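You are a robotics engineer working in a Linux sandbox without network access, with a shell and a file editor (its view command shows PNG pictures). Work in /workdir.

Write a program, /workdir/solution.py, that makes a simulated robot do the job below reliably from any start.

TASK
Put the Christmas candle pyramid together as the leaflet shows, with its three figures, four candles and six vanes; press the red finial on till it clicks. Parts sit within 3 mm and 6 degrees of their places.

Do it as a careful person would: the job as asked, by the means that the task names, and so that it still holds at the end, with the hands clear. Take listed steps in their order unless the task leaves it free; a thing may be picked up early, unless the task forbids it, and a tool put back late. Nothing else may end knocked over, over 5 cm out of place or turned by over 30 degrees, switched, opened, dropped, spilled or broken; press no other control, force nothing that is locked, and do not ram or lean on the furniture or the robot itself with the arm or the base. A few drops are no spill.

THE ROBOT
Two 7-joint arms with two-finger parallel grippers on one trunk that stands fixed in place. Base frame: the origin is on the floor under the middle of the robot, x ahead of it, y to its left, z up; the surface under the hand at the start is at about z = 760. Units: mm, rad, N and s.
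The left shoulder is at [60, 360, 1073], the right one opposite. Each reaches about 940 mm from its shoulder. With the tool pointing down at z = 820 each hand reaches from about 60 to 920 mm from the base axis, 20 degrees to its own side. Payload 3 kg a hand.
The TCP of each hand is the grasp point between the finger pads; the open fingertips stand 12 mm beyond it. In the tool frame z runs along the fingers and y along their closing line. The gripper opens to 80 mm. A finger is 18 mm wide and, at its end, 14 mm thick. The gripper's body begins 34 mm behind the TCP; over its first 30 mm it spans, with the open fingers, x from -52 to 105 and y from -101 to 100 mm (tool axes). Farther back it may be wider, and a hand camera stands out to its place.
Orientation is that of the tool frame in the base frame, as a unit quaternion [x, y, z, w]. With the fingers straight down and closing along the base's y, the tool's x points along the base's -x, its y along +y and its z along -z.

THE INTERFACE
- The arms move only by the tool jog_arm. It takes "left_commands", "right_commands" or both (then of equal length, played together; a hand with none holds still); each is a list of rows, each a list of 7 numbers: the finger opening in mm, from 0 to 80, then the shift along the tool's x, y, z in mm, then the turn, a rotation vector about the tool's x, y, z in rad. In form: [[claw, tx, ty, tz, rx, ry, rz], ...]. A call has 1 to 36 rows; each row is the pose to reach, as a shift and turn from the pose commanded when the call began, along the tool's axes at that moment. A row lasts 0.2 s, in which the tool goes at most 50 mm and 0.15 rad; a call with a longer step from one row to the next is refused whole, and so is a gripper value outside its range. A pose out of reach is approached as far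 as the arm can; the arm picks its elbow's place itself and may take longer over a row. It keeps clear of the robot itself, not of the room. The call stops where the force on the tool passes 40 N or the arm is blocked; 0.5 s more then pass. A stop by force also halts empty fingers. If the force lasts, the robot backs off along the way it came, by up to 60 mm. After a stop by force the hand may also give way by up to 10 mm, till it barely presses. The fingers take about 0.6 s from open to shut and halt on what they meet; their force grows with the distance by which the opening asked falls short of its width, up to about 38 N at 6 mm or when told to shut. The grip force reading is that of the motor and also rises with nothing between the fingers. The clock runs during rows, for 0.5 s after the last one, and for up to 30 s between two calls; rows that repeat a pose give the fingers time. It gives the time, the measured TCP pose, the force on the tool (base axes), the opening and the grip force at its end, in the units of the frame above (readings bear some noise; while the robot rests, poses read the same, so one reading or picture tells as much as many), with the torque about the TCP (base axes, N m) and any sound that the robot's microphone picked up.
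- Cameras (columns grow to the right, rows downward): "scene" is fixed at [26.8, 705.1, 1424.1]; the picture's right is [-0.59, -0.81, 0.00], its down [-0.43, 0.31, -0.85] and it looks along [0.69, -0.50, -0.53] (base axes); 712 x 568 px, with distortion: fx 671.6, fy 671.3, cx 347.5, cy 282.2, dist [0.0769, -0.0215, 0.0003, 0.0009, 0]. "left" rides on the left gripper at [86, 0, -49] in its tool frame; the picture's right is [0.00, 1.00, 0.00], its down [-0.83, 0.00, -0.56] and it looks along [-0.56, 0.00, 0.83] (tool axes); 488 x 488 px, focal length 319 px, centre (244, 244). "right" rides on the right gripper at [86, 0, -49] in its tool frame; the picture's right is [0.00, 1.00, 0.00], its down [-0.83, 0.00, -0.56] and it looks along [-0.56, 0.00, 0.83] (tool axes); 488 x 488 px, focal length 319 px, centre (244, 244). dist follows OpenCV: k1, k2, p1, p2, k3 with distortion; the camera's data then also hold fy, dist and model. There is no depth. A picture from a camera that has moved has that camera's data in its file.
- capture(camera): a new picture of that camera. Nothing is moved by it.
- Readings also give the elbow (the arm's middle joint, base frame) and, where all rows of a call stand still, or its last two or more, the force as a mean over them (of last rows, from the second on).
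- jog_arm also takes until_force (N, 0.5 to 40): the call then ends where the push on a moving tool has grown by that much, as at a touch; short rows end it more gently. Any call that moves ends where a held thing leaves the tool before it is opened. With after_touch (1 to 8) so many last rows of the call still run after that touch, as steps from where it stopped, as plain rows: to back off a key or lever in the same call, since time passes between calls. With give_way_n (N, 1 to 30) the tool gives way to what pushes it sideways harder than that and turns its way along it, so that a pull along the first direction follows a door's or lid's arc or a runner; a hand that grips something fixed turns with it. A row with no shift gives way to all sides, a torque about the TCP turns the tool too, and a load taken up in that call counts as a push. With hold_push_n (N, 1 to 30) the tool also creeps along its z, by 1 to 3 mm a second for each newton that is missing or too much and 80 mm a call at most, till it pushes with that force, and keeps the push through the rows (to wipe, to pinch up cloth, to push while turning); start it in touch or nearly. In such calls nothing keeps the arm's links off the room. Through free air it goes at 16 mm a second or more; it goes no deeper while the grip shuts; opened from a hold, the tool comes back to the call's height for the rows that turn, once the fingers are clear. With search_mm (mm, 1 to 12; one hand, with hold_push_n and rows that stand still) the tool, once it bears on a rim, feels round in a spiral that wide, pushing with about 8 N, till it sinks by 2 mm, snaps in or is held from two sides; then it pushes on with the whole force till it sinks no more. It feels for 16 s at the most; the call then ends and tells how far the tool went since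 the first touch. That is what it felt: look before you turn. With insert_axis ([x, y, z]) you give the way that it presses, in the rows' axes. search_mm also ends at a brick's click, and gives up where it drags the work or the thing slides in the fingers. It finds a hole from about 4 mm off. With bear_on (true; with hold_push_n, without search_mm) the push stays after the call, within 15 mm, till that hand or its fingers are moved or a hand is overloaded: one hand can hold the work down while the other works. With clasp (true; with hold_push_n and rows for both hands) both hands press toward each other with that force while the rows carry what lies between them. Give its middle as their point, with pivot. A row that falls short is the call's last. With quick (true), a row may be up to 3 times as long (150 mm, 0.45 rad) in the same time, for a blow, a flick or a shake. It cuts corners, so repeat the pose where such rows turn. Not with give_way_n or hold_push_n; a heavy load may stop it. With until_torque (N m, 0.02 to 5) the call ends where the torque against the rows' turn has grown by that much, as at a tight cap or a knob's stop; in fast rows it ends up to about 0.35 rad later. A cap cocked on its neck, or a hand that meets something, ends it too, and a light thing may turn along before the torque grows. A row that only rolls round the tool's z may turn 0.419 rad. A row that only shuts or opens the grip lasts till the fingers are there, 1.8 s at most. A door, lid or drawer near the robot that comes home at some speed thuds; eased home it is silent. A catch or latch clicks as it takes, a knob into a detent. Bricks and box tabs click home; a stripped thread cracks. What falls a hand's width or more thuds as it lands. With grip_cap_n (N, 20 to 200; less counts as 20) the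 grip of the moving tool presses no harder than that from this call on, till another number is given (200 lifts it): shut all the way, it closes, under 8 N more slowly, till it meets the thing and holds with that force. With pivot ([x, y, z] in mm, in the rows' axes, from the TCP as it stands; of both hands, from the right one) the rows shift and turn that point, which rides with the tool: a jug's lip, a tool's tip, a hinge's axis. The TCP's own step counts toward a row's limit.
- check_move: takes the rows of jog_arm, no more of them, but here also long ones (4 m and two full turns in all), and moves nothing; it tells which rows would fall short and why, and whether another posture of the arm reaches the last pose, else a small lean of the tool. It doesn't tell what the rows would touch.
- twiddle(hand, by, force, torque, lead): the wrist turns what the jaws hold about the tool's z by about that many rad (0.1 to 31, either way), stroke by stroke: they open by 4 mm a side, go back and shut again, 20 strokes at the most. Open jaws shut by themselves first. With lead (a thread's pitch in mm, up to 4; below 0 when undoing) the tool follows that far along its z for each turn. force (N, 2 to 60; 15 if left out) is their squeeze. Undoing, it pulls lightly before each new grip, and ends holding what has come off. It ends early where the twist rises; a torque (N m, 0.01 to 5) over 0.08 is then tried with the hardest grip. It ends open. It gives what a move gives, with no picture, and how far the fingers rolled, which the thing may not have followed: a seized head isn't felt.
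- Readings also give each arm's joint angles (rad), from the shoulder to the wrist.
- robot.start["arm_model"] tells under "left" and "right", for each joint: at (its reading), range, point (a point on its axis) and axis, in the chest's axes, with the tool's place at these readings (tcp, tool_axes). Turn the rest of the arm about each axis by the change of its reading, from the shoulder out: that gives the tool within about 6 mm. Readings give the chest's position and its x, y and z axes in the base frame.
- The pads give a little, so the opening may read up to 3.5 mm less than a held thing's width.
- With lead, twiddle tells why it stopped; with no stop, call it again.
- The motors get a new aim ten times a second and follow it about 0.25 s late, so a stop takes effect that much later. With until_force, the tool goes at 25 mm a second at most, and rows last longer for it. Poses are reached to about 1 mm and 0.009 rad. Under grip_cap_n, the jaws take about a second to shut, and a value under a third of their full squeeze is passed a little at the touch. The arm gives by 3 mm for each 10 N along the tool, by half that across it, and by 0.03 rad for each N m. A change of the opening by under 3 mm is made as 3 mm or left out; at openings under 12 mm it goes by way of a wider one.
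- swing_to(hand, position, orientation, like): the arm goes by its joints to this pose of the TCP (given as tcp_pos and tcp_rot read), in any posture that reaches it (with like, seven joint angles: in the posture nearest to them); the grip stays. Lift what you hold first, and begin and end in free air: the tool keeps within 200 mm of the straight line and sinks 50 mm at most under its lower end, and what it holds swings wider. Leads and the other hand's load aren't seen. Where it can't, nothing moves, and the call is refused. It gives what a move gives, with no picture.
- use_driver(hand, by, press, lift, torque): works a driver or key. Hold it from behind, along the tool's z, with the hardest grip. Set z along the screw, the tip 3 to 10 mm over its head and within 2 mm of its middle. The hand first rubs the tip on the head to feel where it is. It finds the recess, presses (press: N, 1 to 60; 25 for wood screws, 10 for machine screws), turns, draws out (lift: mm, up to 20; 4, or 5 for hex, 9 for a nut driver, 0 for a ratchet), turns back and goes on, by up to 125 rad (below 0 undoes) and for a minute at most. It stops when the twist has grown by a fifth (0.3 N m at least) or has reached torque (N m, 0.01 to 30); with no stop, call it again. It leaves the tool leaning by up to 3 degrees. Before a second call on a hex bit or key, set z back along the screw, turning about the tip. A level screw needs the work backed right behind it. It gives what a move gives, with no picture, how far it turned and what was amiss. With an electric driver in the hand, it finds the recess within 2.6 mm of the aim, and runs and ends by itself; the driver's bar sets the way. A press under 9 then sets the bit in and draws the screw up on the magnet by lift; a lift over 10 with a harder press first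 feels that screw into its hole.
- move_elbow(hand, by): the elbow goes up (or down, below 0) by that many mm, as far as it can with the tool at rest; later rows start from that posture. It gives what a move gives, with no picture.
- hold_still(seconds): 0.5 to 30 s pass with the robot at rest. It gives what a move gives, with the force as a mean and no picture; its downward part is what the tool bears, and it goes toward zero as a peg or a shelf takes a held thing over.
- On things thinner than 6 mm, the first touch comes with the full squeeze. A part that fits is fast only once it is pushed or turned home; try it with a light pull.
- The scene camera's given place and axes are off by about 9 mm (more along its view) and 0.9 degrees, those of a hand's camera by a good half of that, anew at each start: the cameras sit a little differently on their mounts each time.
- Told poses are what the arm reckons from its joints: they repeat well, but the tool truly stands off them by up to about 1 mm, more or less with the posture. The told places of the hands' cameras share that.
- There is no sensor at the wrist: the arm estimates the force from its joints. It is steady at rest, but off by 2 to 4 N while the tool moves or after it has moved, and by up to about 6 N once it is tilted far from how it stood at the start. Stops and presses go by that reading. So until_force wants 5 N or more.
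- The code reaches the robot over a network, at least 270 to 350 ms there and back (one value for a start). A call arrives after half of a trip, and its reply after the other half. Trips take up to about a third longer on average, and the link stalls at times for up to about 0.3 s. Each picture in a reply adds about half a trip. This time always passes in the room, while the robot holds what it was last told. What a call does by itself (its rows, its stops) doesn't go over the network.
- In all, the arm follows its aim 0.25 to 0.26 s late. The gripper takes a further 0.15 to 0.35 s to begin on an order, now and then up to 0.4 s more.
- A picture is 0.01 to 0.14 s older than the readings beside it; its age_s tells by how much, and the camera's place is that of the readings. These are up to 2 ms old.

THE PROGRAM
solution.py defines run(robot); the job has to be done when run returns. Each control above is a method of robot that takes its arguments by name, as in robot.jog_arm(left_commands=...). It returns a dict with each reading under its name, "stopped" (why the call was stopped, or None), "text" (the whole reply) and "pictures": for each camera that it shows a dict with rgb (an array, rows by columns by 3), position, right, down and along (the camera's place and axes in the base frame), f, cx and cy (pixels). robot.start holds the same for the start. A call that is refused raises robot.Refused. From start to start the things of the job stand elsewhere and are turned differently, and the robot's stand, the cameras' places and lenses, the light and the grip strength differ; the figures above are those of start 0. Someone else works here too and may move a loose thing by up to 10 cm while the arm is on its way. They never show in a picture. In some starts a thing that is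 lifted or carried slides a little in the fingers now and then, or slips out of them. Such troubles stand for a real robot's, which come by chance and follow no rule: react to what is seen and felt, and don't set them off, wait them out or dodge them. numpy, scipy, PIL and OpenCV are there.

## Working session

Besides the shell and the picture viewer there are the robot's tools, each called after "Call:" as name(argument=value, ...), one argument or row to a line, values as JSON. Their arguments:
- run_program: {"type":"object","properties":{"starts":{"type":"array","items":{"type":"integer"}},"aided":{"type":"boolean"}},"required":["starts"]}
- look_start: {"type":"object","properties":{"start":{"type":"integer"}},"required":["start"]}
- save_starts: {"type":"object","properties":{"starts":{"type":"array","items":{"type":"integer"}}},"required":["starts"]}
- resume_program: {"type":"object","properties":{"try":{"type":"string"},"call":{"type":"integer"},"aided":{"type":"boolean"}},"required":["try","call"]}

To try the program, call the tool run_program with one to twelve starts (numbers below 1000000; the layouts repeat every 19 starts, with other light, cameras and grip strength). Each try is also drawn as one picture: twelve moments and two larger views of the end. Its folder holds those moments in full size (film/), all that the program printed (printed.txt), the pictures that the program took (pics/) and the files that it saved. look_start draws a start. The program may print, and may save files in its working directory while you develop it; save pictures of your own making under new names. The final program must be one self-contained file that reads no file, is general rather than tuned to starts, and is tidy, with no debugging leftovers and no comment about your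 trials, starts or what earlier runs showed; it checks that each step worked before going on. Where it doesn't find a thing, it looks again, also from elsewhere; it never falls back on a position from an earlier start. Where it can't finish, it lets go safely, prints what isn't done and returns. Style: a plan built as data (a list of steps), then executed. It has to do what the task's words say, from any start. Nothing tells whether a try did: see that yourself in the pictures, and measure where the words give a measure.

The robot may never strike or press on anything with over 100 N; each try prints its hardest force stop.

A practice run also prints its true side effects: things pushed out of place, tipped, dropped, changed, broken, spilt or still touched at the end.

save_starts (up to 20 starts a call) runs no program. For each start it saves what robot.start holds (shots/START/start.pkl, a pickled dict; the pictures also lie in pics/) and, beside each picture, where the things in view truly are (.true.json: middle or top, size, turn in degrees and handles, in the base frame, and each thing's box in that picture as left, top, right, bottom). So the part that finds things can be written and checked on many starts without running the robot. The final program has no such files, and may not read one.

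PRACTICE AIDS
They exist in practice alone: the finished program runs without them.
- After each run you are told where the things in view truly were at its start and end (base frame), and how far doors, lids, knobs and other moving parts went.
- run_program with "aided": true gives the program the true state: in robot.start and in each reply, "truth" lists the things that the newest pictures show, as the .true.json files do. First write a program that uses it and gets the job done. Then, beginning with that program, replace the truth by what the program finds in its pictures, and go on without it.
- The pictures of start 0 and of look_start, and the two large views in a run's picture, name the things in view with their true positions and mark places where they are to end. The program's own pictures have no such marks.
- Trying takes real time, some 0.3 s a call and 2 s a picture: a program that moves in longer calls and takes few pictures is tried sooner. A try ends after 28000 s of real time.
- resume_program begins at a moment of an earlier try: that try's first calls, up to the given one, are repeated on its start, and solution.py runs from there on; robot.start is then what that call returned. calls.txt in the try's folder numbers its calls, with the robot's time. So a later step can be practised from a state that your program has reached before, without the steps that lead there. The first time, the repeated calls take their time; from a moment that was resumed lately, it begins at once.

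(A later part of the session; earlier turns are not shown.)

```bash
cd /workdir && cat src/h_plan.py
```

```text
# ---------------------------------------------------------------- choosing arms and grips

HAND_OVER = 4.0
HOVER = 3.5
MEETING_SPOTS = list(itertools.product((590, 640), (-180, -60, 60, 180, 300), (880, 990)))


def openings(grip):
    return [min(80.0, max(13.0, grip.span + spare)) for spare in (16, 10, 6)]


def crowding(gap):
    return 2.5 / (gap + 0.8) if gap > 0 else np.inf


def shunning(thing, tools):
    """The cost of tool poses that are like those at which something has gone wrong with the thing."""
    cost = np.zeros(tools.shape[:-2])
    for miss in thing.misses:
        alike = np.abs(np.einsum('...ij,ij->...j', tools[..., :3, :3], miss.tool[:3, :3]))[..., 1:].min(-1) > 0.93
        cost += 3 * (alike & (np.linalg.norm(tools[..., :3, 3] - miss.tool[:3, 3], axis=-1) < 12))
    return cost


class Hold:
    """An arm's grip on a thing at some pose, and how the hand gets there and away.

    The open hand passes the gate. With the thing it passes the pose straight above, and the outlet."""

    def __init__(self, arm, thing, grip, pose, tool, joints):
        self.arm, self.thing, self.grip, self.pose, self.tool, self.joints = arm, thing, grip, pose, tool, joints
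        self.opening = self.gate = self.above = self.outlet = None

    def find_opening(self, space):
        """Finds how wide the fingers may open here; gives the cost."""
        if space.hand_gap(self.tool, openings(self.grip)[-1], True, 1) < 0 or space.arm_gap(self.arm.side, self.joints) < 3:
            return np.inf
        space = Space(space.bodies + [(self.thing.shape, self.pose)])
        cost, self.opening = min((crowding(space.hand_gap(self.tool, opening, reach=10)) + 0.35 * k, opening)
                                 for k, opening in enumerate(openings(self.grip)))
        return cost

    def find_gate(self, space):
        """Finds the way for the open hand, if there is one."""
        space = Space(space.bodies + [(self.thing.shape, self.pose)])
        self.gate = way_out(space, self.arm.side, self.tool, self.joints, self.opening, least=40)
        return self.gate

    def find_outlet(self, space, rise=None):
        """Finds the way for the hand with the thing in it, which first rises so far or else till it is free."""
        load = apply(inv(self.grip.settled), self.thing.shape.skin(4))
        if space.gap(apply(self.tool, load), reach=0) < space.gap(apply(self.pose, self.thing.shape.skin(4)), reach=0) - 6:
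            return None
        for height in np.arange(3, 60, 3) if rise is None else np.linspace(0, rise, 6)[1:]:
            self.above = shift(0, 0, height) @ self.tool
            if space.hand_gap(self.above, self.grip.width, reach=3) < 0:
                return None
            if rise is None and space.gap(apply(self.above, load), reach=5) > 2:
                break
        self.outlet = way_out(space, self.arm.side, self.above, self.joints, self.grip.width, load)
        return self.outlet

    def bodies(self):
        """The room that the arm needs for all this."""
        stations = [(self.tool, self.joints), self.gate] + [self.outlet] * bool(self.outlet)
        return [body for tool, joints in stations for body in arm_bodies(self.arm.side, joints, tool, self.opening)]


class Holds:
    """An arm's grips on a thing at any of some poses. A cost is only a lower bound until that hold is checked."""

    def __init__(self, bodies, arm, thing, poses, grips, rise=None, penalties=0.0, spins=None):
        self.space, self.arm, self.thing, self.grips, self.rise, self.checked = Space(bodies), arm, thing, grips, rise, {}
        finer = (0, 2.5, 5, 7.5) if thing.kind.round and len(grips) == 1 else (0,)
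        spins = spins or [spin @ turn('z', angle) for spin in thing.kind.spins for angle in finer]
        self.poses = np.array([pose @ spin for pose in poses for spin in spins])
        self.tools = self.poses @ np.array([grip.pose for grip in grips])[:, None]
        tools = self.tools.reshape(-1, 4, 4)
        likely = (within_reach(arm.side, tools) & self.space.screen(tools, 0, 2)).reshape(len(grips), -1)
        self.joints, self.costs = np.zeros((*likely.shape, 7)), np.full(likely.shape, np.inf)
        self.joints[likely], self.costs[likely] = postures(arm.side, self.tools[likely], samples=48)
        self.costs = (0.5 * self.costs + np.repeat(np.broadcast_to(penalties, len(poses)), len(spins))
                      + np.array([[grip.cost / 2 + sum(miss.grip is grip for miss in thing.misses)] for grip in grips])
                      + shunning(thing, self.tools))
        if rise:
            self.costs += np.maximum(np.degrees(np.arccos(np.clip(-self.tools[..., 2, 2], -1, 1))) - thing.kind.lean, 0) / 4

    def best(self, g):
        """The best hold with a grip, or None if checking has changed the costs."""
        k = self.costs[g].argmin()
        hold = self.checked.get((g, k))
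        if hold is None:
            hold = self.checked[g, k] = Hold(self.arm, self.thing, self.grips[g], self.poses[k], self.tools[g, k],
                                             self.joints[g, k])
            self.costs[g, k] += hold.find_opening(self.space)
            return None
        if not hold.outlet and not (hold.find_gate(self.space) and hold.find_outlet(self.space, self.rise)):
            self.costs[g, k] = np.inf
            return None
        return hold


class InHand:
    """A hold that an arm already has."""

    def __init__(self, arm, thing, grip):
        self.arm, self.thing, self.grips, self.costs = arm, thing, [grip], np.zeros((1, 1))

    def best(self, _):
        return self


@functools.lru_cache(maxsize=None)
def offerings(side):
    """Tool poses over the table at which an arm can easily offer a thing, with their joint angles and costs."""
    tools = np.array([shift(*spot) @ turn('z', azimuth) @ turn('y', slope) @ turn('z', roll) for spot in MEETING_SPOTS
                      for azimuth in range(0, 360, 20) for slope in range(70, 171, 20) for roll in range(0, 360, 30)])
    tools = tools[(tools[:, 2, :3] @ KNUCKLES.T).min(1) + tools[:, 2, 3] > TABLE + 70]
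    joints, costs = postures(side, tools, samples=24)
    costs = 0.5 * costs + (tools[:, 2, 3] - 880) / 200 + (640 - tools[:, 0, 3]) / 120
    best = np.argsort(costs)[:6000:3]
    return tools[best], joints[best], costs[best]


class Meetings:
    """The ways to pass a thing from one of some grips to any grip of the other hand; costs are as with Holds."""

    def __init__(self, bodies, source, taker):
        self.bodies, self.source, self.taker, self.thing = bodies, source, taker, source.thing
        self.costs = np.full((len(source.grips), len(self.thing.kind.grips)), HAND_OVER)
        self.screened, self.checked = {}, {}

    def best(self, a, b):
        """The giver's hold and the taker's, or None if checking has changed the costs."""
        if (a, b) in self.checked:
            return self.checked[a, b]
        kind, given = self.thing.kind, self.source.grips[a]
        spins = np.array(kind.spins[::3 if kind.round else 1])
        if a not in self.screened:
            tools = inv(given.settled) @ spins @ np.array([grip.pose for grip in kind.grips])[:, None]
            probes = np.array([np.vstack([KNUCKLES] + [(x, y, z) for x in (-8, 8) for z in (10, -5, -25) for y in
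                                                       np.multiply((-1, 1), grip.width / 2 + 8)]) for grip in kind.grips])
            points = np.einsum('gsij,gpj->gspi', tools[..., :3, :3], probes) + tools[..., None, :3, 3]
            gaps = hand_shape(round(given.width + 4)).gap(points.reshape(-1, 3), 12).reshape(points.shape[:3]).min(2)
            self.screened[a] = np.where(gaps > 2, np.minimum(gaps, 12) - tools[..., 2, 2], -np.inf)
            self.costs[a, gaps.max(1) <= 2] = np.inf
            return None
        cost, self.checked[a, b] = min(
            (self.meet(given, kind.grips[b], spins[k]) for k in np.argsort(-self.screened[a][b])[:2]
             if self.screened[a][b, k] > 0), key=lambda found: found[0])
        self.costs[a, b] += cost
        return None

    def meet(self, given, taken, spin):
        """The cost of passing between two grips, and the two holds."""
        giver, relative = self.source.arm, inv(given.settled) @ spin @ taken.pose
        if Space([(hand_shape(round(given.width)), np.eye(4))]).hand_gap(relative, openings(taken)[-1], reach=5) < 0.5:
            return np.inf, None
        tools, joints, costs = offerings(giver.side)
        others, efforts = postures(self.taker.side, tools @ relative, samples=24)
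        costs = costs + shunning(self.thing, tools)
        space, load, tries = Space(self.bodies), apply(inv(given.settled), self.thing.shape.skin(6)), 0
        for k in np.argsort(costs + 0.5 * efforts)[:150]:
            if efforts[k] == np.inf or tries == 3:
                break
            if (space.lets_pass(giver.side, joints[k], given.width, load)
                    and space.lets_pass(self.taker.side, others[k], taken.width)):
                pose, tries = tools[k] @ inv(given.settled), tries + 1
                give = Hold(giver, self.thing, given, pose, tools[k], joints[k])
                take = Hold(self.taker, self.thing, taken, pose @ spin, tools[k] @ relative, others[k])
                spaces = [Space(self.bodies + arm_bodies(hold.arm.side, hold.joints, hold.tool, hold.grip.width))
                          for hold in (take, give)]
                cost = give.find_opening(spaces[0]) + take.find_opening(spaces[1])
                if cost < np.inf and give.find_gate(spaces[0]) and take.find_gate(spaces[1]):
                    return cost / 2 + max(0.0, costs[k] + 0.5 * efforts[k] - 2) / 2, (give, take)
        return np.inf, None


def buried(bench, thing):
    """Does another loose part lie over the thing?"""
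    others = [(other.shape, other.pose) for other in bench.things if other is not thing and other.kind.grips]
    points = apply(thing.pose, thing.shape.skin(4))
    gaps = [Space(others).gap(points + height * UP, reach=3) for height in (0, 4, 8, 14, 22, 32)]
    return min(gaps) < min(gaps[0], 0) - 0.5


PAD_ZONE = np.array([(-8.85, 8.85), (-5.1, 12.0)])


def slants(thing, count):
    """Random tool poses from above, each with some point of the thing between its pads."""
    tools = np.tile(np.eye(4), (count, 1, 1))
    angles = RANDOM.uniform((0, 115, -35), (360, 245, 35), (count, 3))
    tools[:, :3, :3] = Rotation.from_euler('ZYX', angles, degrees=True).as_matrix()
    tools[:, :3, 3] = (RANDOM.choice(apply(thing.pose, thing.shape.skin(1.5)), count)
                       - np.einsum('nij,nj->ni', tools[:, :3, :3], RANDOM.uniform((-5, 0, 0), (5, 0, 10), (count, 3))))
    return tools


def rough_grips(thing, tools):
    """The grips that these tool poses give: where the pads meet opposite spots, or a thin plate that they square up."""
    poses, skin = inv(thing.pose) @ tools, thing.shape.skin(1.5)
    points = ((skin - poses[:, None, :3, 3]) @ poses[:, :3, :3]).astype(np.float32)
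    across, y = points[..., ::2], points[..., 1]
    depth = np.minimum(across - PAD_ZONE[:, 0], PAD_ZONE[:, 1] - across).min(2)
    high, low = np.where(depth > 0, y, -99).max(1), np.where(depth > 0, y, 99).min(1)
    span, y = high - low, y - (high + low)[:, None] / 2

    def mean(values, chosen):
        return np.einsum('np,npk->nk', chosen / np.maximum(chosen.sum(1, keepdims=True), 1), values)

    touching = [(depth > 0) & (side * y > span[:, None] / 2 - 0.7) for side in (1, -1)]
    slope = np.linalg.norm(mean(across, touching[0]) - mean(across, touching[1]), axis=1) / np.maximum(span, 1)
    firm = np.min([np.where(spots, depth, 0).max(1) for spots in touching], axis=0)
    centre = mean(points, depth > 0)
    spread = (points - centre[:, None]) * (depth > 0)[..., None]
    sizes, axes = np.linalg.eigh(spread.transpose(0, 2, 1) @ spread / np.maximum((depth > 0).sum(1), 1)[:, None, None])
    normals = axes[:, :, 0] * np.sign(axes[:, 1:2, 0])
    skew = np.degrees(np.arccos(np.minimum(normals[:, 1], 1)))
    fouled = ((np.abs(across[..., 0]) < 11) & (across[..., 1] < -5.1) & (np.abs(y) > span[:, None] / 2 + 4)).any(1)
    thin, grips = (sizes[:, 0] < 1.1) & (sizes[:, 1] > 5) & (skew < 42), []
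    for k in np.flatnonzero(~fouled & (span < 68) & (thin | (slope < 0.4) & (firm > 2.5) & (span > 5))):
        pose, lever = poses[k] @ shift(0, (high[k] + low[k]) / 2), np.linalg.norm(poses[k, :3, 3] - thing.shape.middle)
        if thin[k]:
            square = from_vector(np.r_[centre[k], unit(np.cross((0, 1, 0), normals[k])) * np.radians(skew[k])])
            grips.append(Grip(pose, 1.9, 3 * (skew[k] / 40) ** 2 + 20 / sizes[k, 1], span[k],
                              poses[k] @ square @ shift(-centre[k, 0], 0, -centre[k, 2])))
        else:
            grips.append(Grip(pose, span[k], 2 + 12 * slope[k] + 10 / firm[k] + lever / 40))
    return grips


def socketed(bench, thing):
    """Does the thing stand in a hole, where a skew grip would jam it?"""
    return Space(bench.bodies([thing])).gap(apply(thing.pose, thing.shape.skin(4)), reach=0) < -3


def best_holds(sources, limit):
    """The holds of some sources that cost less than the limit, the cheapest first and each unlike those before."""
    while sources:
        source = min(sources, key=lambda source: source.costs.min())
        if source.costs.min() > limit:
            return
        hold = source.best(source.costs.min(1).argmin())
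        if hold:
            yield hold
            source.costs[(np.einsum('gkij,ij->gkj', source.tools[..., :3, :3], hold.tool[:3, :3]).min(-1) > 0.94)
                         & (np.linalg.norm(source.tools[..., :3, 3] - hold.tool[:3, 3], axis=-1) < 12)] = np.inf


def pickings(bench, things, count):
    """Each arm's holds on each of the things: with their usual grips, or with the best from so many random tool poses."""
    for thing, arm in itertools.product(things, bench.arms):
        holds = functools.partial(Holds, bench.bodies([thing]), arm, thing, [thing.pose], penalties=6 * buried(bench, thing))
        if not count:
            yield holds(thing.kind.grips)
        elif not socketed(bench, thing):
            tools = slants(thing, count)
            tools = tools[within_reach(arm.side, tools)]
            tools = tools[Space(bench.bodies([thing])).screen(tools, 14, 1)][:12000]
            grips = [grip for k in range(0, len(tools), 200) for grip in rough_grips(thing, tools[k:k + 200])]
            found = list(itertools.islice(best_holds([holds(grips, spins=[np.eye(4)])], 20), 8)) if grips else []
            if found:
                yield holds([hold.grip for hold in found], spins=[np.eye(4)])


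def choose_any(bench, things):
    """The best hold for just picking one of the things up; the harder that is, the more grips are tried."""
    return next((hold for count, limit in ((0, 6), (40000, 10), (0, 30), (400000, 30))
                 for hold in best_holds(list(pickings(bench, things, count)), limit)), None)


def search(ways, limit=30.0):
    """The cheapest of some ways, each as sources, meetings (or None) and targets; it checks as little as it can.

    Gives its cost and the holds for picking the thing up, for handing it over (or None) and for putting it in."""

    def cheapest(source, meetings, target):
        first, last = source.costs.min(1), target.costs.min(1)
        if meetings is None:
            return (first + last).min(), (first + last).argmin(), (first + last).argmin()
        totals = first[:, None] + meetings.costs + last
        return totals.min(), *np.unravel_index(totals.argmin(), totals.shape)

    queue = [(0.0, k) for k in range(len(ways))] + [(limit, -1)]
    while queue[0][0] < limit and sum(len(meetings.checked) for _, meetings, _ in ways if meetings) < 250:
        k = heapq.heappop(queue)[1]
        (source, meetings, target), (cost, a, b) = ways[k], cheapest(*ways[k])
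        if cost <= queue[0][0]:
            pick = source.best(a)
            put = pick and (isinstance(target, Relay) or target.best(b))
            passing = put and meetings and meetings.best(a, b)
            if put and (not meetings or passing and target.best(b)):
                return cost, pick, passing, target.best(b)
        heapq.heappush(queue, (cost, k))
    return None


def present_hold(thing):
    return InHand(thing.parent, thing, Grip(inv(thing.pose) @ thing.parent.pose, thing.parent.width + 1))


def choose(bench, things, seats, rise, penalties=0.0, count=0):
    """The best way to bring one of the things to one of the seats, straight down from so high.

    Given a count, it is picked up with one of so many random grips, and then passed on once or twice."""
    bodies, held = bench.bodies(things if len(things) == 1 else ()), things[0].parent in bench.arms
    sources = [present_hold(things[0])] if held else list(pickings(bench, things, count))
    places = {arm: Holds(bodies, arm, things[0], seats, sources[0].grips if arm is things[0].parent else things[0].kind.grips,
                         rise, penalties) for arm in bench.arms}
    relays = {arm: Relay(bodies, arm, places[bench.other(arm)]) for arm in bench.arms}
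    ways = []
    for source in sources:
        taker = bench.other(source.arm)
        meetings = Meetings(bodies, source, taker)
        ways += [(source, meetings, relays[taker]) if count else (source, None, places[source.arm]),
                 (source, meetings, places[taker])]
    return search(ways)


class Relay:
    """The grips of an arm from which the other one can take a thing back and put it in; costs are as with Holds."""

    def __init__(self, bodies, arm, places):
        self.bodies, self.arm, self.places, self.checked = bodies, arm, places, {}
        self.costs = np.array([[grip.cost / 2 + 2 * HAND_OVER] for grip in places.grips])

    def best(self, g):
        if g not in self.checked:
            source = InHand(self.arm, self.places.thing, self.places.grips[g])
            self.checked[g] = search([(source, Meetings(self.bodies, source, self.places.arm), self.places)], 14.0)
            self.costs[g] += 0 if self.checked[g] else np.inf
        return self.checked[g]


def choose_relay(bench, thing, seats, rise):
    """A way to give a held thing to the other hand so that this one can take it back with a better grip."""
    source, bodies, other = present_hold(thing), bench.bodies(), bench.other(thing.parent)
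    places = Holds(bodies, source.arm, thing, seats, thing.kind.grips, rise)
    return search([(source, Meetings(bodies, source, other), Relay(bodies, other, places))])


def choose_crank(bench, host, degrees):
    """The best hold on a thing in the host for turning that by so much, and the holds along the way."""
    riders = [thing for thing in bench.things if thing.parent is host]
    fixed = bench.bodies(riders + [host])
    sources = [Holds(bench.bodies([rider]), arm, rider, [rider.pose], rider.kind.grips)
               for rider in riders for arm in bench.arms if not arm.held]
    moves = [host.pose @ turn('z', angle) @ inv(host.pose) for angle in np.linspace(0, degrees, int(abs(degrees) / 6) + 2)]
    while True:
        source = min(sources, key=lambda source: source.costs.min())
        if source.costs.min() > 12:
            raise Trouble(f'there is no way to turn the {host.kind.name}')
        g, k = np.unravel_index(source.costs.argmin(), source.costs.shape)
        arc = [source.best(g)]
        if not arc[0]:
            continue
        source.costs[g, k], (hold,) = np.inf, arc
        for move in moves[1:]:
            (joints,), (cost,) = postures(hold.arm.side, move @ hold.tool, arc[-1].joints)
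            if (cost > 6 or np.abs(joints - arc[-1].joints).max() > 0.35
                    or Space(fixed).hand_gap(move @ hold.tool, hold.opening, reach=3) < 1):
                break
            arc.append(Hold(hold.arm, hold.thing, hold.grip, move @ hold.pose, move @ hold.tool, joints))
        else:
            space = Space(fixed + [(thing.shape, moves[-1] @ thing.pose) for thing in riders + [host] if thing is not hold.thing])
            if arc[-1].find_opening(space) < np.inf and arc[-1].find_gate(space):
                return hold, arc


def free_spots(bench, thing, lay):
    """Poses in which a thing could lie so on the table or a mat, well clear of all else, the handiest first."""
    mats, middle = bench.all_of(MAT), bench.all_of(BASE)[0].middle
    others = Space([(other.shape, other.pose) for other in bench.things if other is not thing and other.kind is not MAT])
    yaws, found = [0] if thing.kind.round and lay[2, 2] > 0.99 else range(0, 360, 45), []
    for x, y, yaw in itertools.product((600, 640, 680), range(-420, 421, 60), yaws):
        pose = shift(x, middle[1] + y, TABLE) @ turn('z', yaw) @ shift(*-apply(lay, thing.shape.middle)[:2]) @ lay
        points = apply(pose, thing.shape.skin(12))
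        over = np.min([mat.shape.gap(apply(inv(mat.pose), points * (1, 1, 0) + (0, 0, TABLE + 5))) for mat in mats], axis=0)
        if (over.max() < -4 or over.min() > 8) and points[:, 0].min() > NEAR + 25:
            pose = shift(0, 0, 10 * (over.max() < 0)) @ pose
            room = others.gap(apply(pose, thing.shape.skin(12)), reach=70)
            if room > 25:
                found.append((abs(middle[1] + y) / 300 - room / 40, len(found), pose))
    return [pose for _, _, pose in sorted(found)]


@contextlib.contextmanager
def supposing(thing, parent, pose):
    """Lets a thing be somewhere else while a plan is tried out."""
    before = dict(vars(thing))
    thing.put(parent, pose)
    try:
        yield
    finally:
        vars(thing).update(before)


def ways_down(bench, thing):
    """Ways to set a held thing down, each unlike those before."""
    for lay in thing.kind.lays:
        spots = free_spots(bench, thing, lay)
        for _ in range(8):
            way = spots and choose(bench, [thing], spots[:60], HOVER, np.arange(len(spots[:60])) / 30)
            if not way:
                spots = spots[60:]
                continue
            yield way
            down = way[3].pose
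            spots = [spot for spot in spots if distance(spot, down) > 130
                     or apart(thing.kind, shift(*down[:3, 3] - spot[:3, 3]) @ spot, down) > 5]


def choose_detour(bench, thing, seats, rise):
    """A way to set a held thing down so that it can then be taken to one of the seats."""
    for way in ways_down(bench, thing):
        with supposing(thing, None, way[3].pose):
            if choose(bench, [thing], seats, rise):
                return way
    return None
```

```bash
cd /workdir && cat src/e_arm.py src/z_dev.py; cat build.sh; ls runs | tail -30
```

```text
# ---------------------------------------------------------------- an arm: its joints, its hand and its camera

SHOULDER = np.array([60.0, -360.0, 1073.0])
LOWEST = np.array([-2.862, -1.728, -2.862, 0.105, -2.862, -0.576, -3.648])
HIGHEST = np.array([2.862, 1.728, 2.862, 3.037, 2.862, 3.124, 2.077])
STRETCHED = 719.0
DOWN = turn('y', 180)
CAMERA = shift(86, 0, -49) @ turn('y', -34.17) @ turn('z', 90)


def mirror(side):
    """The left arm is reckoned as the mirror image of the right one."""
    return np.array([1, -1 if side == 'left' else 1, 1, 1.0])


def links(side, joints):
    """The tool's pose at these joint angles, and balls round the arm (their centres and radii)."""
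    q, flip = np.degrees(joints), mirror(side)
    elbow = shift(*SHOULDER) @ turn('z', q[0]) @ turn('y', q[1]) @ turn('z', q[2]) @ shift(82.5, 0, 316)
    wrist = elbow @ turn('y', q[3]) @ shift(-82.5, 0, 384) @ turn('z', q[4])
    flange = wrist @ turn('y', q[5]) @ shift(-88)
    balls = [(elbow, (0, -35, 0), 75), (elbow, (0, 35, 0), 75), (wrist, (0, 0, -290), 65), (wrist, (0, 0, -200), 70),
             (wrist, (0, -55, -110), 55), (wrist, (0, 55, -110), 55), (wrist, (0, -65, 0), 62), (wrist, (0, 65, 0), 62),
             (wrist, (0, 0, 0), 62), (flange, (30, 0, 0), 55), (flange, (0, 0, -15), 55), (flange, (0, 0, 35), 50)]
    centres = np.array([apply(pose, point) for pose, point, _ in balls]) * flip[:3]
    return (flange @ shift(0, 0, 207) @ turn('z', q[6])) * np.outer(flip, flip), centres, np.array([b[2] for b in balls])


def within_reach(side, tools):
    """A first, rough check of many tool poses at once."""
    flange = tools[:, :3, 3] - 207 * tools[:, :3, 2] - SHOULDER * mirror(side)[:3]
    along = (flange * tools[:, :3, 2]).sum(1)
    return np.hypot(along, np.sqrt((flange ** 2).sum(1) - along ** 2) - 88) < STRETCHED - 5


def postures(side, tools, near=None, samples=72):
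    """For each tool pose the easiest joint angles, or those nearest to the given ones, and their cost (inf if none)."""
    if np.size(tools) > 16 * 1000:
        return tuple(map(np.concatenate, zip(*(postures(side, half, near, samples) for half in np.array_split(tools, 2)))))
    tools = np.reshape(tools, (-1, 1, 4, 4)) * np.outer(mirror(side), mirror(side))
    rolls = np.linspace(LOWEST[6], HIGHEST[6], samples) if near is None else near[6] + np.linspace(-0.9, 0.9, 121)
    q7, branch = np.tile(rolls, 2), np.repeat([1.0, -1.0], len(rolls))

    def mix(angle, a, b):
        return np.cos(angle)[..., None] * a + np.sin(angle)[..., None] * b

    def dot(a, b):
        return (a * b).sum(-1)

    x7, y7, z6, tcp = (tools[..., :3, k] for k in range(4))
    x6, y6 = mix(q7, x7, -y7), mix(q7, y7, x7)
    wrist = tcp - 207 * z6 + 88 * x6 - SHOULDER
    span, upper, lower = np.linalg.norm(wrist, axis=-1), np.hypot(82.5, 316), np.hypot(82.5, 384)
    with np.errstate(invalid='ignore', divide='ignore'):
        q4 = (np.arccos((span ** 2 - upper ** 2 - lower ** 2) / (2 * upper * lower))
              + np.arctan2(82.5, 316) + np.arctan2(82.5, 384))
        across, onward = -82.5 + 82.5 * np.cos(q4) - 316 * np.sin(q4), 384 + 82.5 * np.sin(q4) + 316 * np.cos(q4)
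        a, b = dot(wrist, z6), -dot(wrist, x6)
        q6 = np.arctan2(b, a) + branch * np.arccos(onward / np.hypot(a, b))
        z4 = mix(q6, z6, -x6)
        x4 = (wrist - onward[..., None] * z4) / across[..., None]
        y4, x3, z3 = np.cross(z4, x4), mix(q4, x4, z4), mix(q4, z4, -x4)
        q1, q2 = np.arctan2(z3[..., 1], z3[..., 0]), np.arccos(np.clip(z3[..., 2], -1, 1))
        q3, back = np.arctan2(y4[..., 2], -x3[..., 2]), np.abs(q1) > np.pi / 2
        joints = np.stack([q1 - back * np.pi * np.sign(q1), np.where(back, -q2, q2), q3 - back * np.pi * np.sign(q3), q4,
                           np.arctan2(-dot(y6, x4), dot(y6, y4)), q6, q7 + 0 * q6], -1)
        spare = np.minimum(joints - LOWEST, HIGHEST - joints)
        elbow = SHOULDER + 316 * z3 + 82.5 * x3
        cost = ((0.12 / spare).sum(-1) + 12 / (STRETCHED - span) + 0.25 * joints[..., 2] ** 2
                + np.maximum(1150 - elbow[..., 2], 0) / 150 + np.maximum(elbow[..., 1] + 260, 0) / 80)
        cost = np.where((spare > 0.1).all(-1) & (span < STRETCHED - 5), cost, np.inf)
    rank = cost if near is None else np.where(np.isfinite(cost), 30 * ((joints - near) ** 2).sum(-1) + cost, np.inf)
    rows, best = np.arange(len(cost)), rank.argmin(1)
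    return joints[rows, best], cost[rows, best]


def finger():
    """A finger whose pad's face lies at y = 0; only the edges of its tip are matched with pictures."""
    tip = np.vstack([rectangle(17.7, 34.2, 3.9)[:14] + (0, -5.1), [(-8.85, -5.1), (8.85, -5.1)]])
    pad = prism(tip, -14.1, 0).at(turn('x', 90))
    shank = [(x, y, z) for x in (-10.5, 10.5) for y, z in ((5, -5), (15, -5), (10, -22), (26, -22), (10, -35), (26, -35))]
    return Shape([], pad.solids + [shank]), prism(tip, -9.2, 0).at(turn('x', 90))


FINGER, PAD = finger()
PALM = Shape([], loft([at_height(rectangle(*size, 9), z)
                       for size, z in (((62, 196), -100), ((47, 204), -72), ((40, 202), -34))]).solids)
FITTINGS = Shape([], (box(-52, -20, -15, 15, -82, -43) + box(-30, 30, -88, 88, -160, -100)
                      + box(-13, 13, -13, 13, -13, 13).at(shift(91, 0, -65) @ turn('y', -34))
                      + lathe([(45, -170), (45, -100)], 16)).solids
                 + [[(x, y, z + dz) for x, z in ((20, -94), (88, -68)) for dz in (-5, 5) for y in (-5, 5)]])
KNUCKLES = np.array([(x, y, z) for x, z in ((-20, -34), (20, -34), (-31, -100), (31, -100)) for y in (-100, -35, 35, 100)]
                    + [(-52, 0, -43), (-52, 0, -82), (109, 0, -68), (95, 0, -47), (-45, 0, -170), (45, 0, -170)], float)


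def finger_poses(opening):
    return [turn('z', angle) @ shift(0, opening / 2) for angle in (0, 180)]


@functools.lru_cache(maxsize=None)
def hand_shape(opening):
    return FINGER.copies(finger_poses(opening)) + PALM + FITTINGS


@functools.lru_cache(maxsize=None)
def hand_points(opening, coarse=False):
    """Points over the hand, and the distance that each has to keep from things."""
    fingers = np.vstack([apply(pose, FINGER.skin(8 if coarse else 3.5)) for pose in finger_poses(opening)])
    palm = np.vstack([shape.skin(16 if coarse else 8) for shape in (PALM, FITTINGS)])
    return np.vstack([fingers, palm]), np.r_[np.where(fingers[:, 2] > -6, 0.6, 1.5), np.full(len(palm), 2.8)]


class Trouble(Exception):
    """A step did not go as it should."""


class Lost(Trouble):
    """A thing is not where it was thought to be."""

    def __init__(self, thing, how='is not where it was'):
        super().__init__(f'the {thing.kind.name} {how}')
        self.thing = thing


class Arm:
    """One arm. What it holds has it as its parent.

    told is the tool's pose as the arm reckons it, and aim what it was last asked for in that reckoning. The true
    pose differs by a lasting bias and by the error that pictures have shown since the last swing."""

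    def __init__(self, robot, side):
        self.robot, self.side = robot, side
        self.mount, self.bias, self.cast = Guess(CAMERA), Guess(np.eye(4)), np.zeros(3)
        self.opening, self.held = 80.0, None
        self.note(robot.start, np.eye(4))
        self.aim, self.lag, self.offsets = self.told, np.eye(4), []

    @property
    def pose(self):
        return chained(self.chain)

    @property
    def error(self):
        return self.chain[0].pose @ inv(self.told)

    def reckoned(self, pose):
        return self.lag @ inv(self.error) @ pose @ inv(self.bias.pose)

    def note(self, reply, error):
        def read(name):
            return np.array(reply[f'{self.side}_{name}'], float)

        self.told = pose_of(Rotation.from_quat(read('tcp_rot')).as_matrix(), read('tcp_pos'))
        self.chain, self.reply = [Guess(error @ self.told), self.bias], reply
        self.joints, self.force, self.width = read('joint angles'), read('force'), float(read('grip_width'))

    def call(self, control, **arguments):
        try:
            return getattr(self.robot, control)(**arguments)
        except self.robot.Refused as refusal:
            raise Trouble(f'{control} was refused: {refusal}') from refusal

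    def jog(self, aims, yields=12, **options):
        """Runs through the aims, one a row; tells whether it was stopped, or fell short by more than it may yield."""
        for first in range(0, len(aims), 36):
            part = aims[first:first + 36]
            rows = [[float(self.opening)] + to_vector(inv(self.aim) @ aim).tolist() for aim in part]
            self.note(self.call('jog_arm', **{f'{self.side}_commands': rows}, **options), self.error)
            self.aim = part[-1]
            if self.reply['stopped'] or distance(self.aim, self.told) > yields:
                self.aim = self.told
                self.check_load()
                return True
        return False

    def check_load(self):
        if self.held and 'left the tool' in str(self.reply['stopped']):
            raise Lost(self.held)

    def go(self, *legs, opening=None, **options):
        """Sets the opening, then goes straight along legs, each a pose and the mm a row; tells whether it was stopped."""
        aims = [self.aim] * (1 if opening in (None, self.opening) else 2)
        self.opening = self.opening if opening is None else opening
        for pose, step in legs:
            start = aims[-1]
            whole = to_vector(inv(start) @ self.reckoned(pose))
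            count = int(max(np.linalg.norm(whole[:3]) / step, np.linalg.norm(whole[3:]) / min(0.12, step / 100))) + 1
            aims += [start @ from_vector(whole * k / count) for k in range(1, count + 1)]
        return self.jog(aims[1:], **options)

    def line(self, *legs, **options):
        """Goes along a way on which it should meet nothing."""
        if self.go(*legs, **options):
            raise Trouble(f'the {self.side} hand was stopped: {self.reply["stopped"]}')

    def swing_once(self, joints, pose):
        """Tells whether the arm took the order."""
        tool = pose @ inv(self.bias.pose)
        try:
            reply = self.call('swing_to', hand=self.side, position=tool[:3, 3].tolist(), like=joints.tolist(),
                              orientation=Rotation.from_matrix(tool[:3, :3]).as_quat().tolist())
        except Trouble:
            return False
        self.note(reply, np.eye(4))
        self.aim, self.lag = tool if distance(tool, self.told) < 5 else self.told, np.eye(4)
        self.check_load()
        if self.aim is not tool or reply['stopped']:
            raise Trouble(f'the {self.side} arm did not arrive: {reply["stopped"]}')
        return True

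    def swing(self, joints, pose):
        """Goes to a pose by the joints; where the arm refuses that, in stages and the last bit straight."""
        for _ in range(8):
            if self.swing_once(joints, pose):
                return
            rest = joints - self.joints
            stages = [(q, links(self.side, q)[0]) for q in self.joints + np.outer((0.85, 0.7, 0.5, 0.3), rest)]
            if np.abs(rest).max() < 0.3:
                return self.line((stages[2][1], 12), (pose, 12))
            if not any(self.swing_once(*stage) for stage in stages):
                break
        raise Trouble(f'the {self.side} arm refuses to swing')

    def picture(self):
        """Takes a picture, which also tells the tool's pose more finely than the readings do."""
        data, error = self.call('capture', camera=self.side)['pictures'][self.side], self.error
        axes = Rotation.from_matrix(np.c_[data['right'], data['down'], data['along']]).as_matrix()
        camera = pose_of(axes, data['position'])
        self.offsets.append((inv(self.told @ CAMERA) @ camera)[2, 3])
        self.told = camera @ inv(CAMERA @ shift(0, 0, np.mean(self.offsets[:8])))
        self.chain[0].pose = error @ self.told
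        return Picture(data, self.chain + [self.mount], cast=self.cast)


# ================================================================ development only
import io, os, pickle, time
np.set_printoptions(precision=2, suppress=True, linewidth=170)
KINDS = {k.name: k for k in list(globals().values()) if isinstance(k, Kind)}
NAMED = {n: globals()[n] for n in ('TABLE_TOP', 'BEYOND', 'UNSEEN', 'PAD', 'FINGER', 'PALM', 'FITTINGS')}


class Proxy:
    def __init__(self, robot, calls=0):
        self.__dict__.update(robot_=robot, calls=calls, start=robot.start, Refused=robot.Refused, last=robot.start)

    def __getattr__(self, name):
        def call(**kw):
            self.calls += 1
            LOG['t'] = self.last['time'] + time.process_time() - LOG.get('cpu', 0)
            try: reply = getattr(self.robot_, name)(**kw)
            finally: LOG['cpu'] = time.process_time()
            if 'time' in reply: self.last = reply
            return reply
        return call


class Saver(pickle.Pickler):
    def persistent_id(self, o):
        if isinstance(o, Kind): return ('kind', o.name)
        if isinstance(o, Proxy) or type(o).__name__ == 'Fake': return ('robot', 0)
        if isinstance(o, Shape):
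            for n, s in NAMED.items():
                if s is o: return ('named', n)
            for k in KINDS.values():
                if k.shape is o: return ('shape', k.name)


class Loader(pickle.Unpickler):
    def persistent_load(self, p):
        return {'kind': lambda: KINDS[p[1]], 'robot': lambda: self.robot, 'named': lambda: NAMED[p[1]],
                'shape': lambda: KINDS[p[1]].shape._prepare()}[p[0]]()

    def find_class(self, module, name):
        return globals()[name] if name in globals() and isinstance(globals()[name], type) and 'numpy' not in module else super().find_class(module, name)


def save(obj, name):
    import sys, types
    mod = sys.modules.setdefault(__name__, types.ModuleType(__name__))
    for n, v in list(globals().items()):
        if isinstance(v, type) and getattr(v, '__module__', None) == __name__: setattr(mod, n, v)
    with open(name, 'wb') as f: Saver(f).dump(obj)


def restore(name, robot=None):
    with open(name, 'rb') as f:
        loader = Loader(f); loader.robot = robot
        out = loader.load()
        for t in (out[0] if type(out) is tuple else out).things: vars(t).setdefault('plainness', 0.47); t.misses = [m for m in vars(t).get('misses', []) if hasattr(m, 'tool')]
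        return out


def pp(T): return '%s yaw %.1f tilt %.1f' % (T[:3, 3], yaw_of(T), tilt_of(T))


def overlay(p, items, size=488, full=True, pad=14):
    pts = [visible_edges(p, s, c, 900)[1] for s, c in items]
    P = np.vstack(pts + [np.zeros((0, 2))])
    if full or not len(pts[0]): lo = np.zeros(2); w = p.size.max()
    else: Q = pts[0]; w = max((Q.max(0) - Q.min(0)).max() + 2 * pad, 150); lo = (Q.max(0) + Q.min(0)) / 2 - w / 2
    s = size / w
    im = cv2.warpAffine(np.ascontiguousarray(p.rgb.astype('u1')[..., ::-1]), np.array([[s, 0, -lo[0] * s], [0, s, -lo[1] * s]]), (size, size), flags=cv2.INTER_CUBIC)
    im = (255 * (im / 255.) ** 0.8).astype('u1')
    for q in (P - lo) * s: cv2.circle(im, tuple(int(round(v * 8)) for v in q), 6 if s > 2 else 2, (0, 255, 0), -1, cv2.LINE_AA, 3)
    return im


def sheet(ims, cols, name):
    ims = ims + [ims[0] * 0] * (-len(ims) % cols)
    cv2.imwrite(name, np.vstack([np.hstack(ims[i:i + cols]) for i in range(0, len(ims), cols)]))



import json, traceback
G = globals()
LOG = dict(shots=[], quiet=False, taken=[])


def desc(h):
    if isinstance(h, InHand): return 'inhand'
    z = h.tool[:3, 2]; g = inv(h.pose) @ h.tool
    return '%s[w%.0f o%.0f at %s lean %.0f az %.0f]' % (h.arm.side[0], h.grip.width, h.opening, np.round(g[:3, 3]).astype(int), np.degrees(np.arccos(np.clip(-z[2],-1,1))), np.degrees(np.arctan2(-z[1], -z[0])) % 360)


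def vec(T): return np.array2string(to_vector(T) * [1, 1, 1, 57.3, 57.3, 57.3], precision=2, suppress_small=True, separator=' ')


def instrument(robot, log):
    def say(*a): print('%4d %5.0fs' % (robot.calls, robot.last['time']), *a, file=log, flush=True)
    G['say'] = say
    def wrap(owner, name, after):
        get, put = (G.get, G.__setitem__) if owner is None else (lambda n: getattr(owner, n), lambda n, v: setattr(owner, n, v))
        f = get(name)
        if f is None: return
        def g(*a, **k):
            try: r = f(*a, **k)
            except Trouble as e: after(e, *a, **k); raise
            after(r, *a, **k); return r
        put(name, g)
    def on_call(r, arm, control, **k):
        if isinstance(r, Trouble): return say('  REFUSED', r)
        if control == 'capture': return
        rows = k.get(arm.side + '_commands', [])
        if control == 'swing_to':
            q = np.array(r[arm.side + '_joint angles']); d = np.abs(q - arm.joints).max(); late = r['time'] - LOG['t'] - 1.15 - 1.32 * d
            return say('   ', arm.side[0], 'swing', 'L' if arm.held else '', 'tcp', np.array(r[arm.side + '_tcp_pos']), 'q', q, 'd %.1f err %.2f late %.1f' % (d, np.abs(q - k['like']).max(), late), 'w', r[arm.side + '_grip_width'], 'STOP ' + str(r['stopped']) if r['stopped'] else '', r['text'].partition('heard')[2][:60])
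        extra = [l for l in r['text'].splitlines() if any(w in l.lower() for w in ('sound', 'heard', 'click', 'thud', 'sank', 'touch'))]
        say('   ', arm.side[0], control, len(rows) or '', {a: b for a, b in k.items() if 'commands' not in a and a not in ('hand', 'position', 'like', 'orientation')} or '', 'tcp', np.array(r[arm.side + '_tcp_pos']), 'F', np.array(r[arm.side + '_force']), 'w', r[arm.side + '_grip_width'], 'STOP ' + str(r['stopped']) if r['stopped'] else '', *extra)
    wrap(Arm, 'call', on_call)
    def on_refit(r, *a, **k): LOG['shares'].append(r)
    LOG['shares'] = []
    wrap(None, 'refit', on_refit)
    def on_track(r, pictures, things, *a, **k):
        t = things[0]; arm = t.parent if isinstance(t.parent, Arm) else None
        say('  track', t.kind.name, 'LOST' if r else '', np.round(np.max(LOG['shares'], 0), 2), 'n%d' % len(LOG['shares']), 'in hand ' + vec(t.play.pose) if arm else pp(t.pose), *(['on host', vec(inv(things[1].pose) @ t.pose)] if len(things) > 1 else []))
        LOG['shares'] = []
        for p in pictures[-2:]:
            im = overlay(p, [(s, c) for th in things for s, c in p.covers if c[-1] is th.rest], 390, False, 40)
            cv2.putText(im, '%d %s' % (robot.calls, t.kind.name), (4, 16), 0, 0.55, (0, 255, 255), 2); LOG['shots'].append(im)
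    wrap(None, 'track', on_track)
    def on_choose(r, bench, things, *a, **k):
        if not r: return say('choose NONE', [pp(t.pose) for t in things])
        cost, src, passing, put = r
        say('choose', src.thing.kind.name, 'cost %.1f' % cost, pp(src.thing.pose), desc(src), '=> ' + desc(passing[1]) if passing else '', '->', desc(put))
    wrap(None, 'choose', on_choose)
    wrap(None, 'choose_any', lambda r, *a: say('choose_any', r and (desc(r), pp(r.thing.pose), 'span %.0f skew %.0f cost %.1f' % (r.grip.span, angle_between(r.grip.pose, r.grip.settled), r.grip.cost))))
    wrap(None, 'press_home', lambda r, arm, *a: say('PRESS', r))
    push = G['push_till_click']; skips = [1] * (CFG.get('cone', 0) and round(robot.start['left_tcp_pos'][0] * 10) % 3 == 0)
    G['push_till_click'] = lambda arm: (skips.pop(), say('FORCED CONE'), False)[2] if skips else push(arm)
    def loud(*a, file=None, **k):
        import builtins
        builtins.print(*a, file=file, **k)
        if file is None: say('PRINT', *a)
    G['print'] = loud
    def on_look(r, bench, *a):
        LOG['taken'].append(r)
        if UNSEEN not in bench.fixed: del LOG['taken'][:-12]
    wrap(Bench, 'look', on_look)
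    def on_seek(r, bench, pictures, kind, *a, **k):
        say('seek', kind.name, r if isinstance(r, Trouble) else [('%.2f' % t.score, np.round(t.middle).astype(int).tolist(), round(tilt_of(t.pose))) for t in r])
    wrap(None, 'seek', on_seek)


def run(robot):
    cfg = CFG
    robot = Proxy(robot); first = 0; t = time.time(); log = open('log.txt', 'w')
    instrument(robot, log)
    if cfg.get('from'):
        bench, robot.calls, first = restore('/workdir/runs/' + cfg['from'], robot)
        first = cfg.get('first', first)
        for a in bench.arms: a.robot = robot
        if 'time' not in robot.last: robot.last = {'time': 0}
    else:
        bench = Bench(robot)
    def checkpoint(k):
        save((bench, robot.calls, k), 'ck%02d.pkl' % k); say('CHECKPOINT', k, 'call', robot.calls, 'real %.0f' % (time.time() - t))
    def flush(name):
        if LOG['shots']: sheet(LOG['shots'][:40], 5 if len(LOG['shots']) < 21 else 6, name)
        LOG['shots'] = []
    k = -1
    try:
        if not cfg.get('from'):
            try: survey(bench)
            finally:
                taken = LOG['taken']
                sheet([overlay(p, [(t.shape, t.chain) for t in bench.things], 330) for p in taken[4:]], 6, 'survey.png')
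                if cfg.get('keep'):
                    for p in taken: p.rgb = p.rgb.astype('f2')
                    save((bench, taken), 'survey.pkl')
            taken = None
            checkpoint(0)
        if cfg.get('exec'): exec(open('/workdir/' + cfg['exec']).read(), dict(G, bench=bench, robot=robot))
        for k in range(first, min(len(PLAN), cfg.get('until', 99))):
            LOG['taken'] = []
            with contextlib.suppress(*[] if PLAN[k].needed else [Trouble]):
                if k not in cfg.get('skip', []): carry_out(bench, PLAN[k])
            flush('step%02d.png' % k); checkpoint(k + 1)
        if cfg.get('until', 99) >= len(PLAN): stand_back(bench)
        print('ALL STEPS DONE')
    except Exception as e:
        print('FAILED at step', k, repr(e) if isinstance(e, Trouble) else traceback.format_exc()[-1500:])
    finally:
        flush('last.png')
        if k >= 0: save((bench, LOG['taken'][-30:]), 'last.pkl')
        import resource
        print('calls', robot.calls, 'sim', robot.last['time'], 'real %.0f' % (time.time() - t), 'cpu %.0f' % time.process_time(), 'MB', resource.getrusage(0).ru_maxrss // 1024)
#!/bin/bash
# usage: build.sh [final]
cd /workdir
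cat src/a_geom.py src/b_fit.py src/c_parts.py src/d_find.py src/e_arm.py src/f_room.py $(ls src/g_*.py src/h_*.py src/i_*.py src/j_*.py 2>/dev/null) > eng.py
if [ "$1" = final ]; then cp eng.py solution.py; else (cat eng.py src/z_dev.py; echo "CFG = $(cat dev.json)") > solution.py; fi
027_start71
027_start72
027_start73
027_start74
027_start75
027_start76
027_start77
027_start78
027_start79
027_start80
028_start70
029_start0
029_start1
029_start2
030_start70
031_start70
032_start70
033_start70
034_start81
034_start82
034_start83
034_start84
034_start85
034_start86
034_start87
034_start89
034_start91
034_start94
034_start95
034_start97
```

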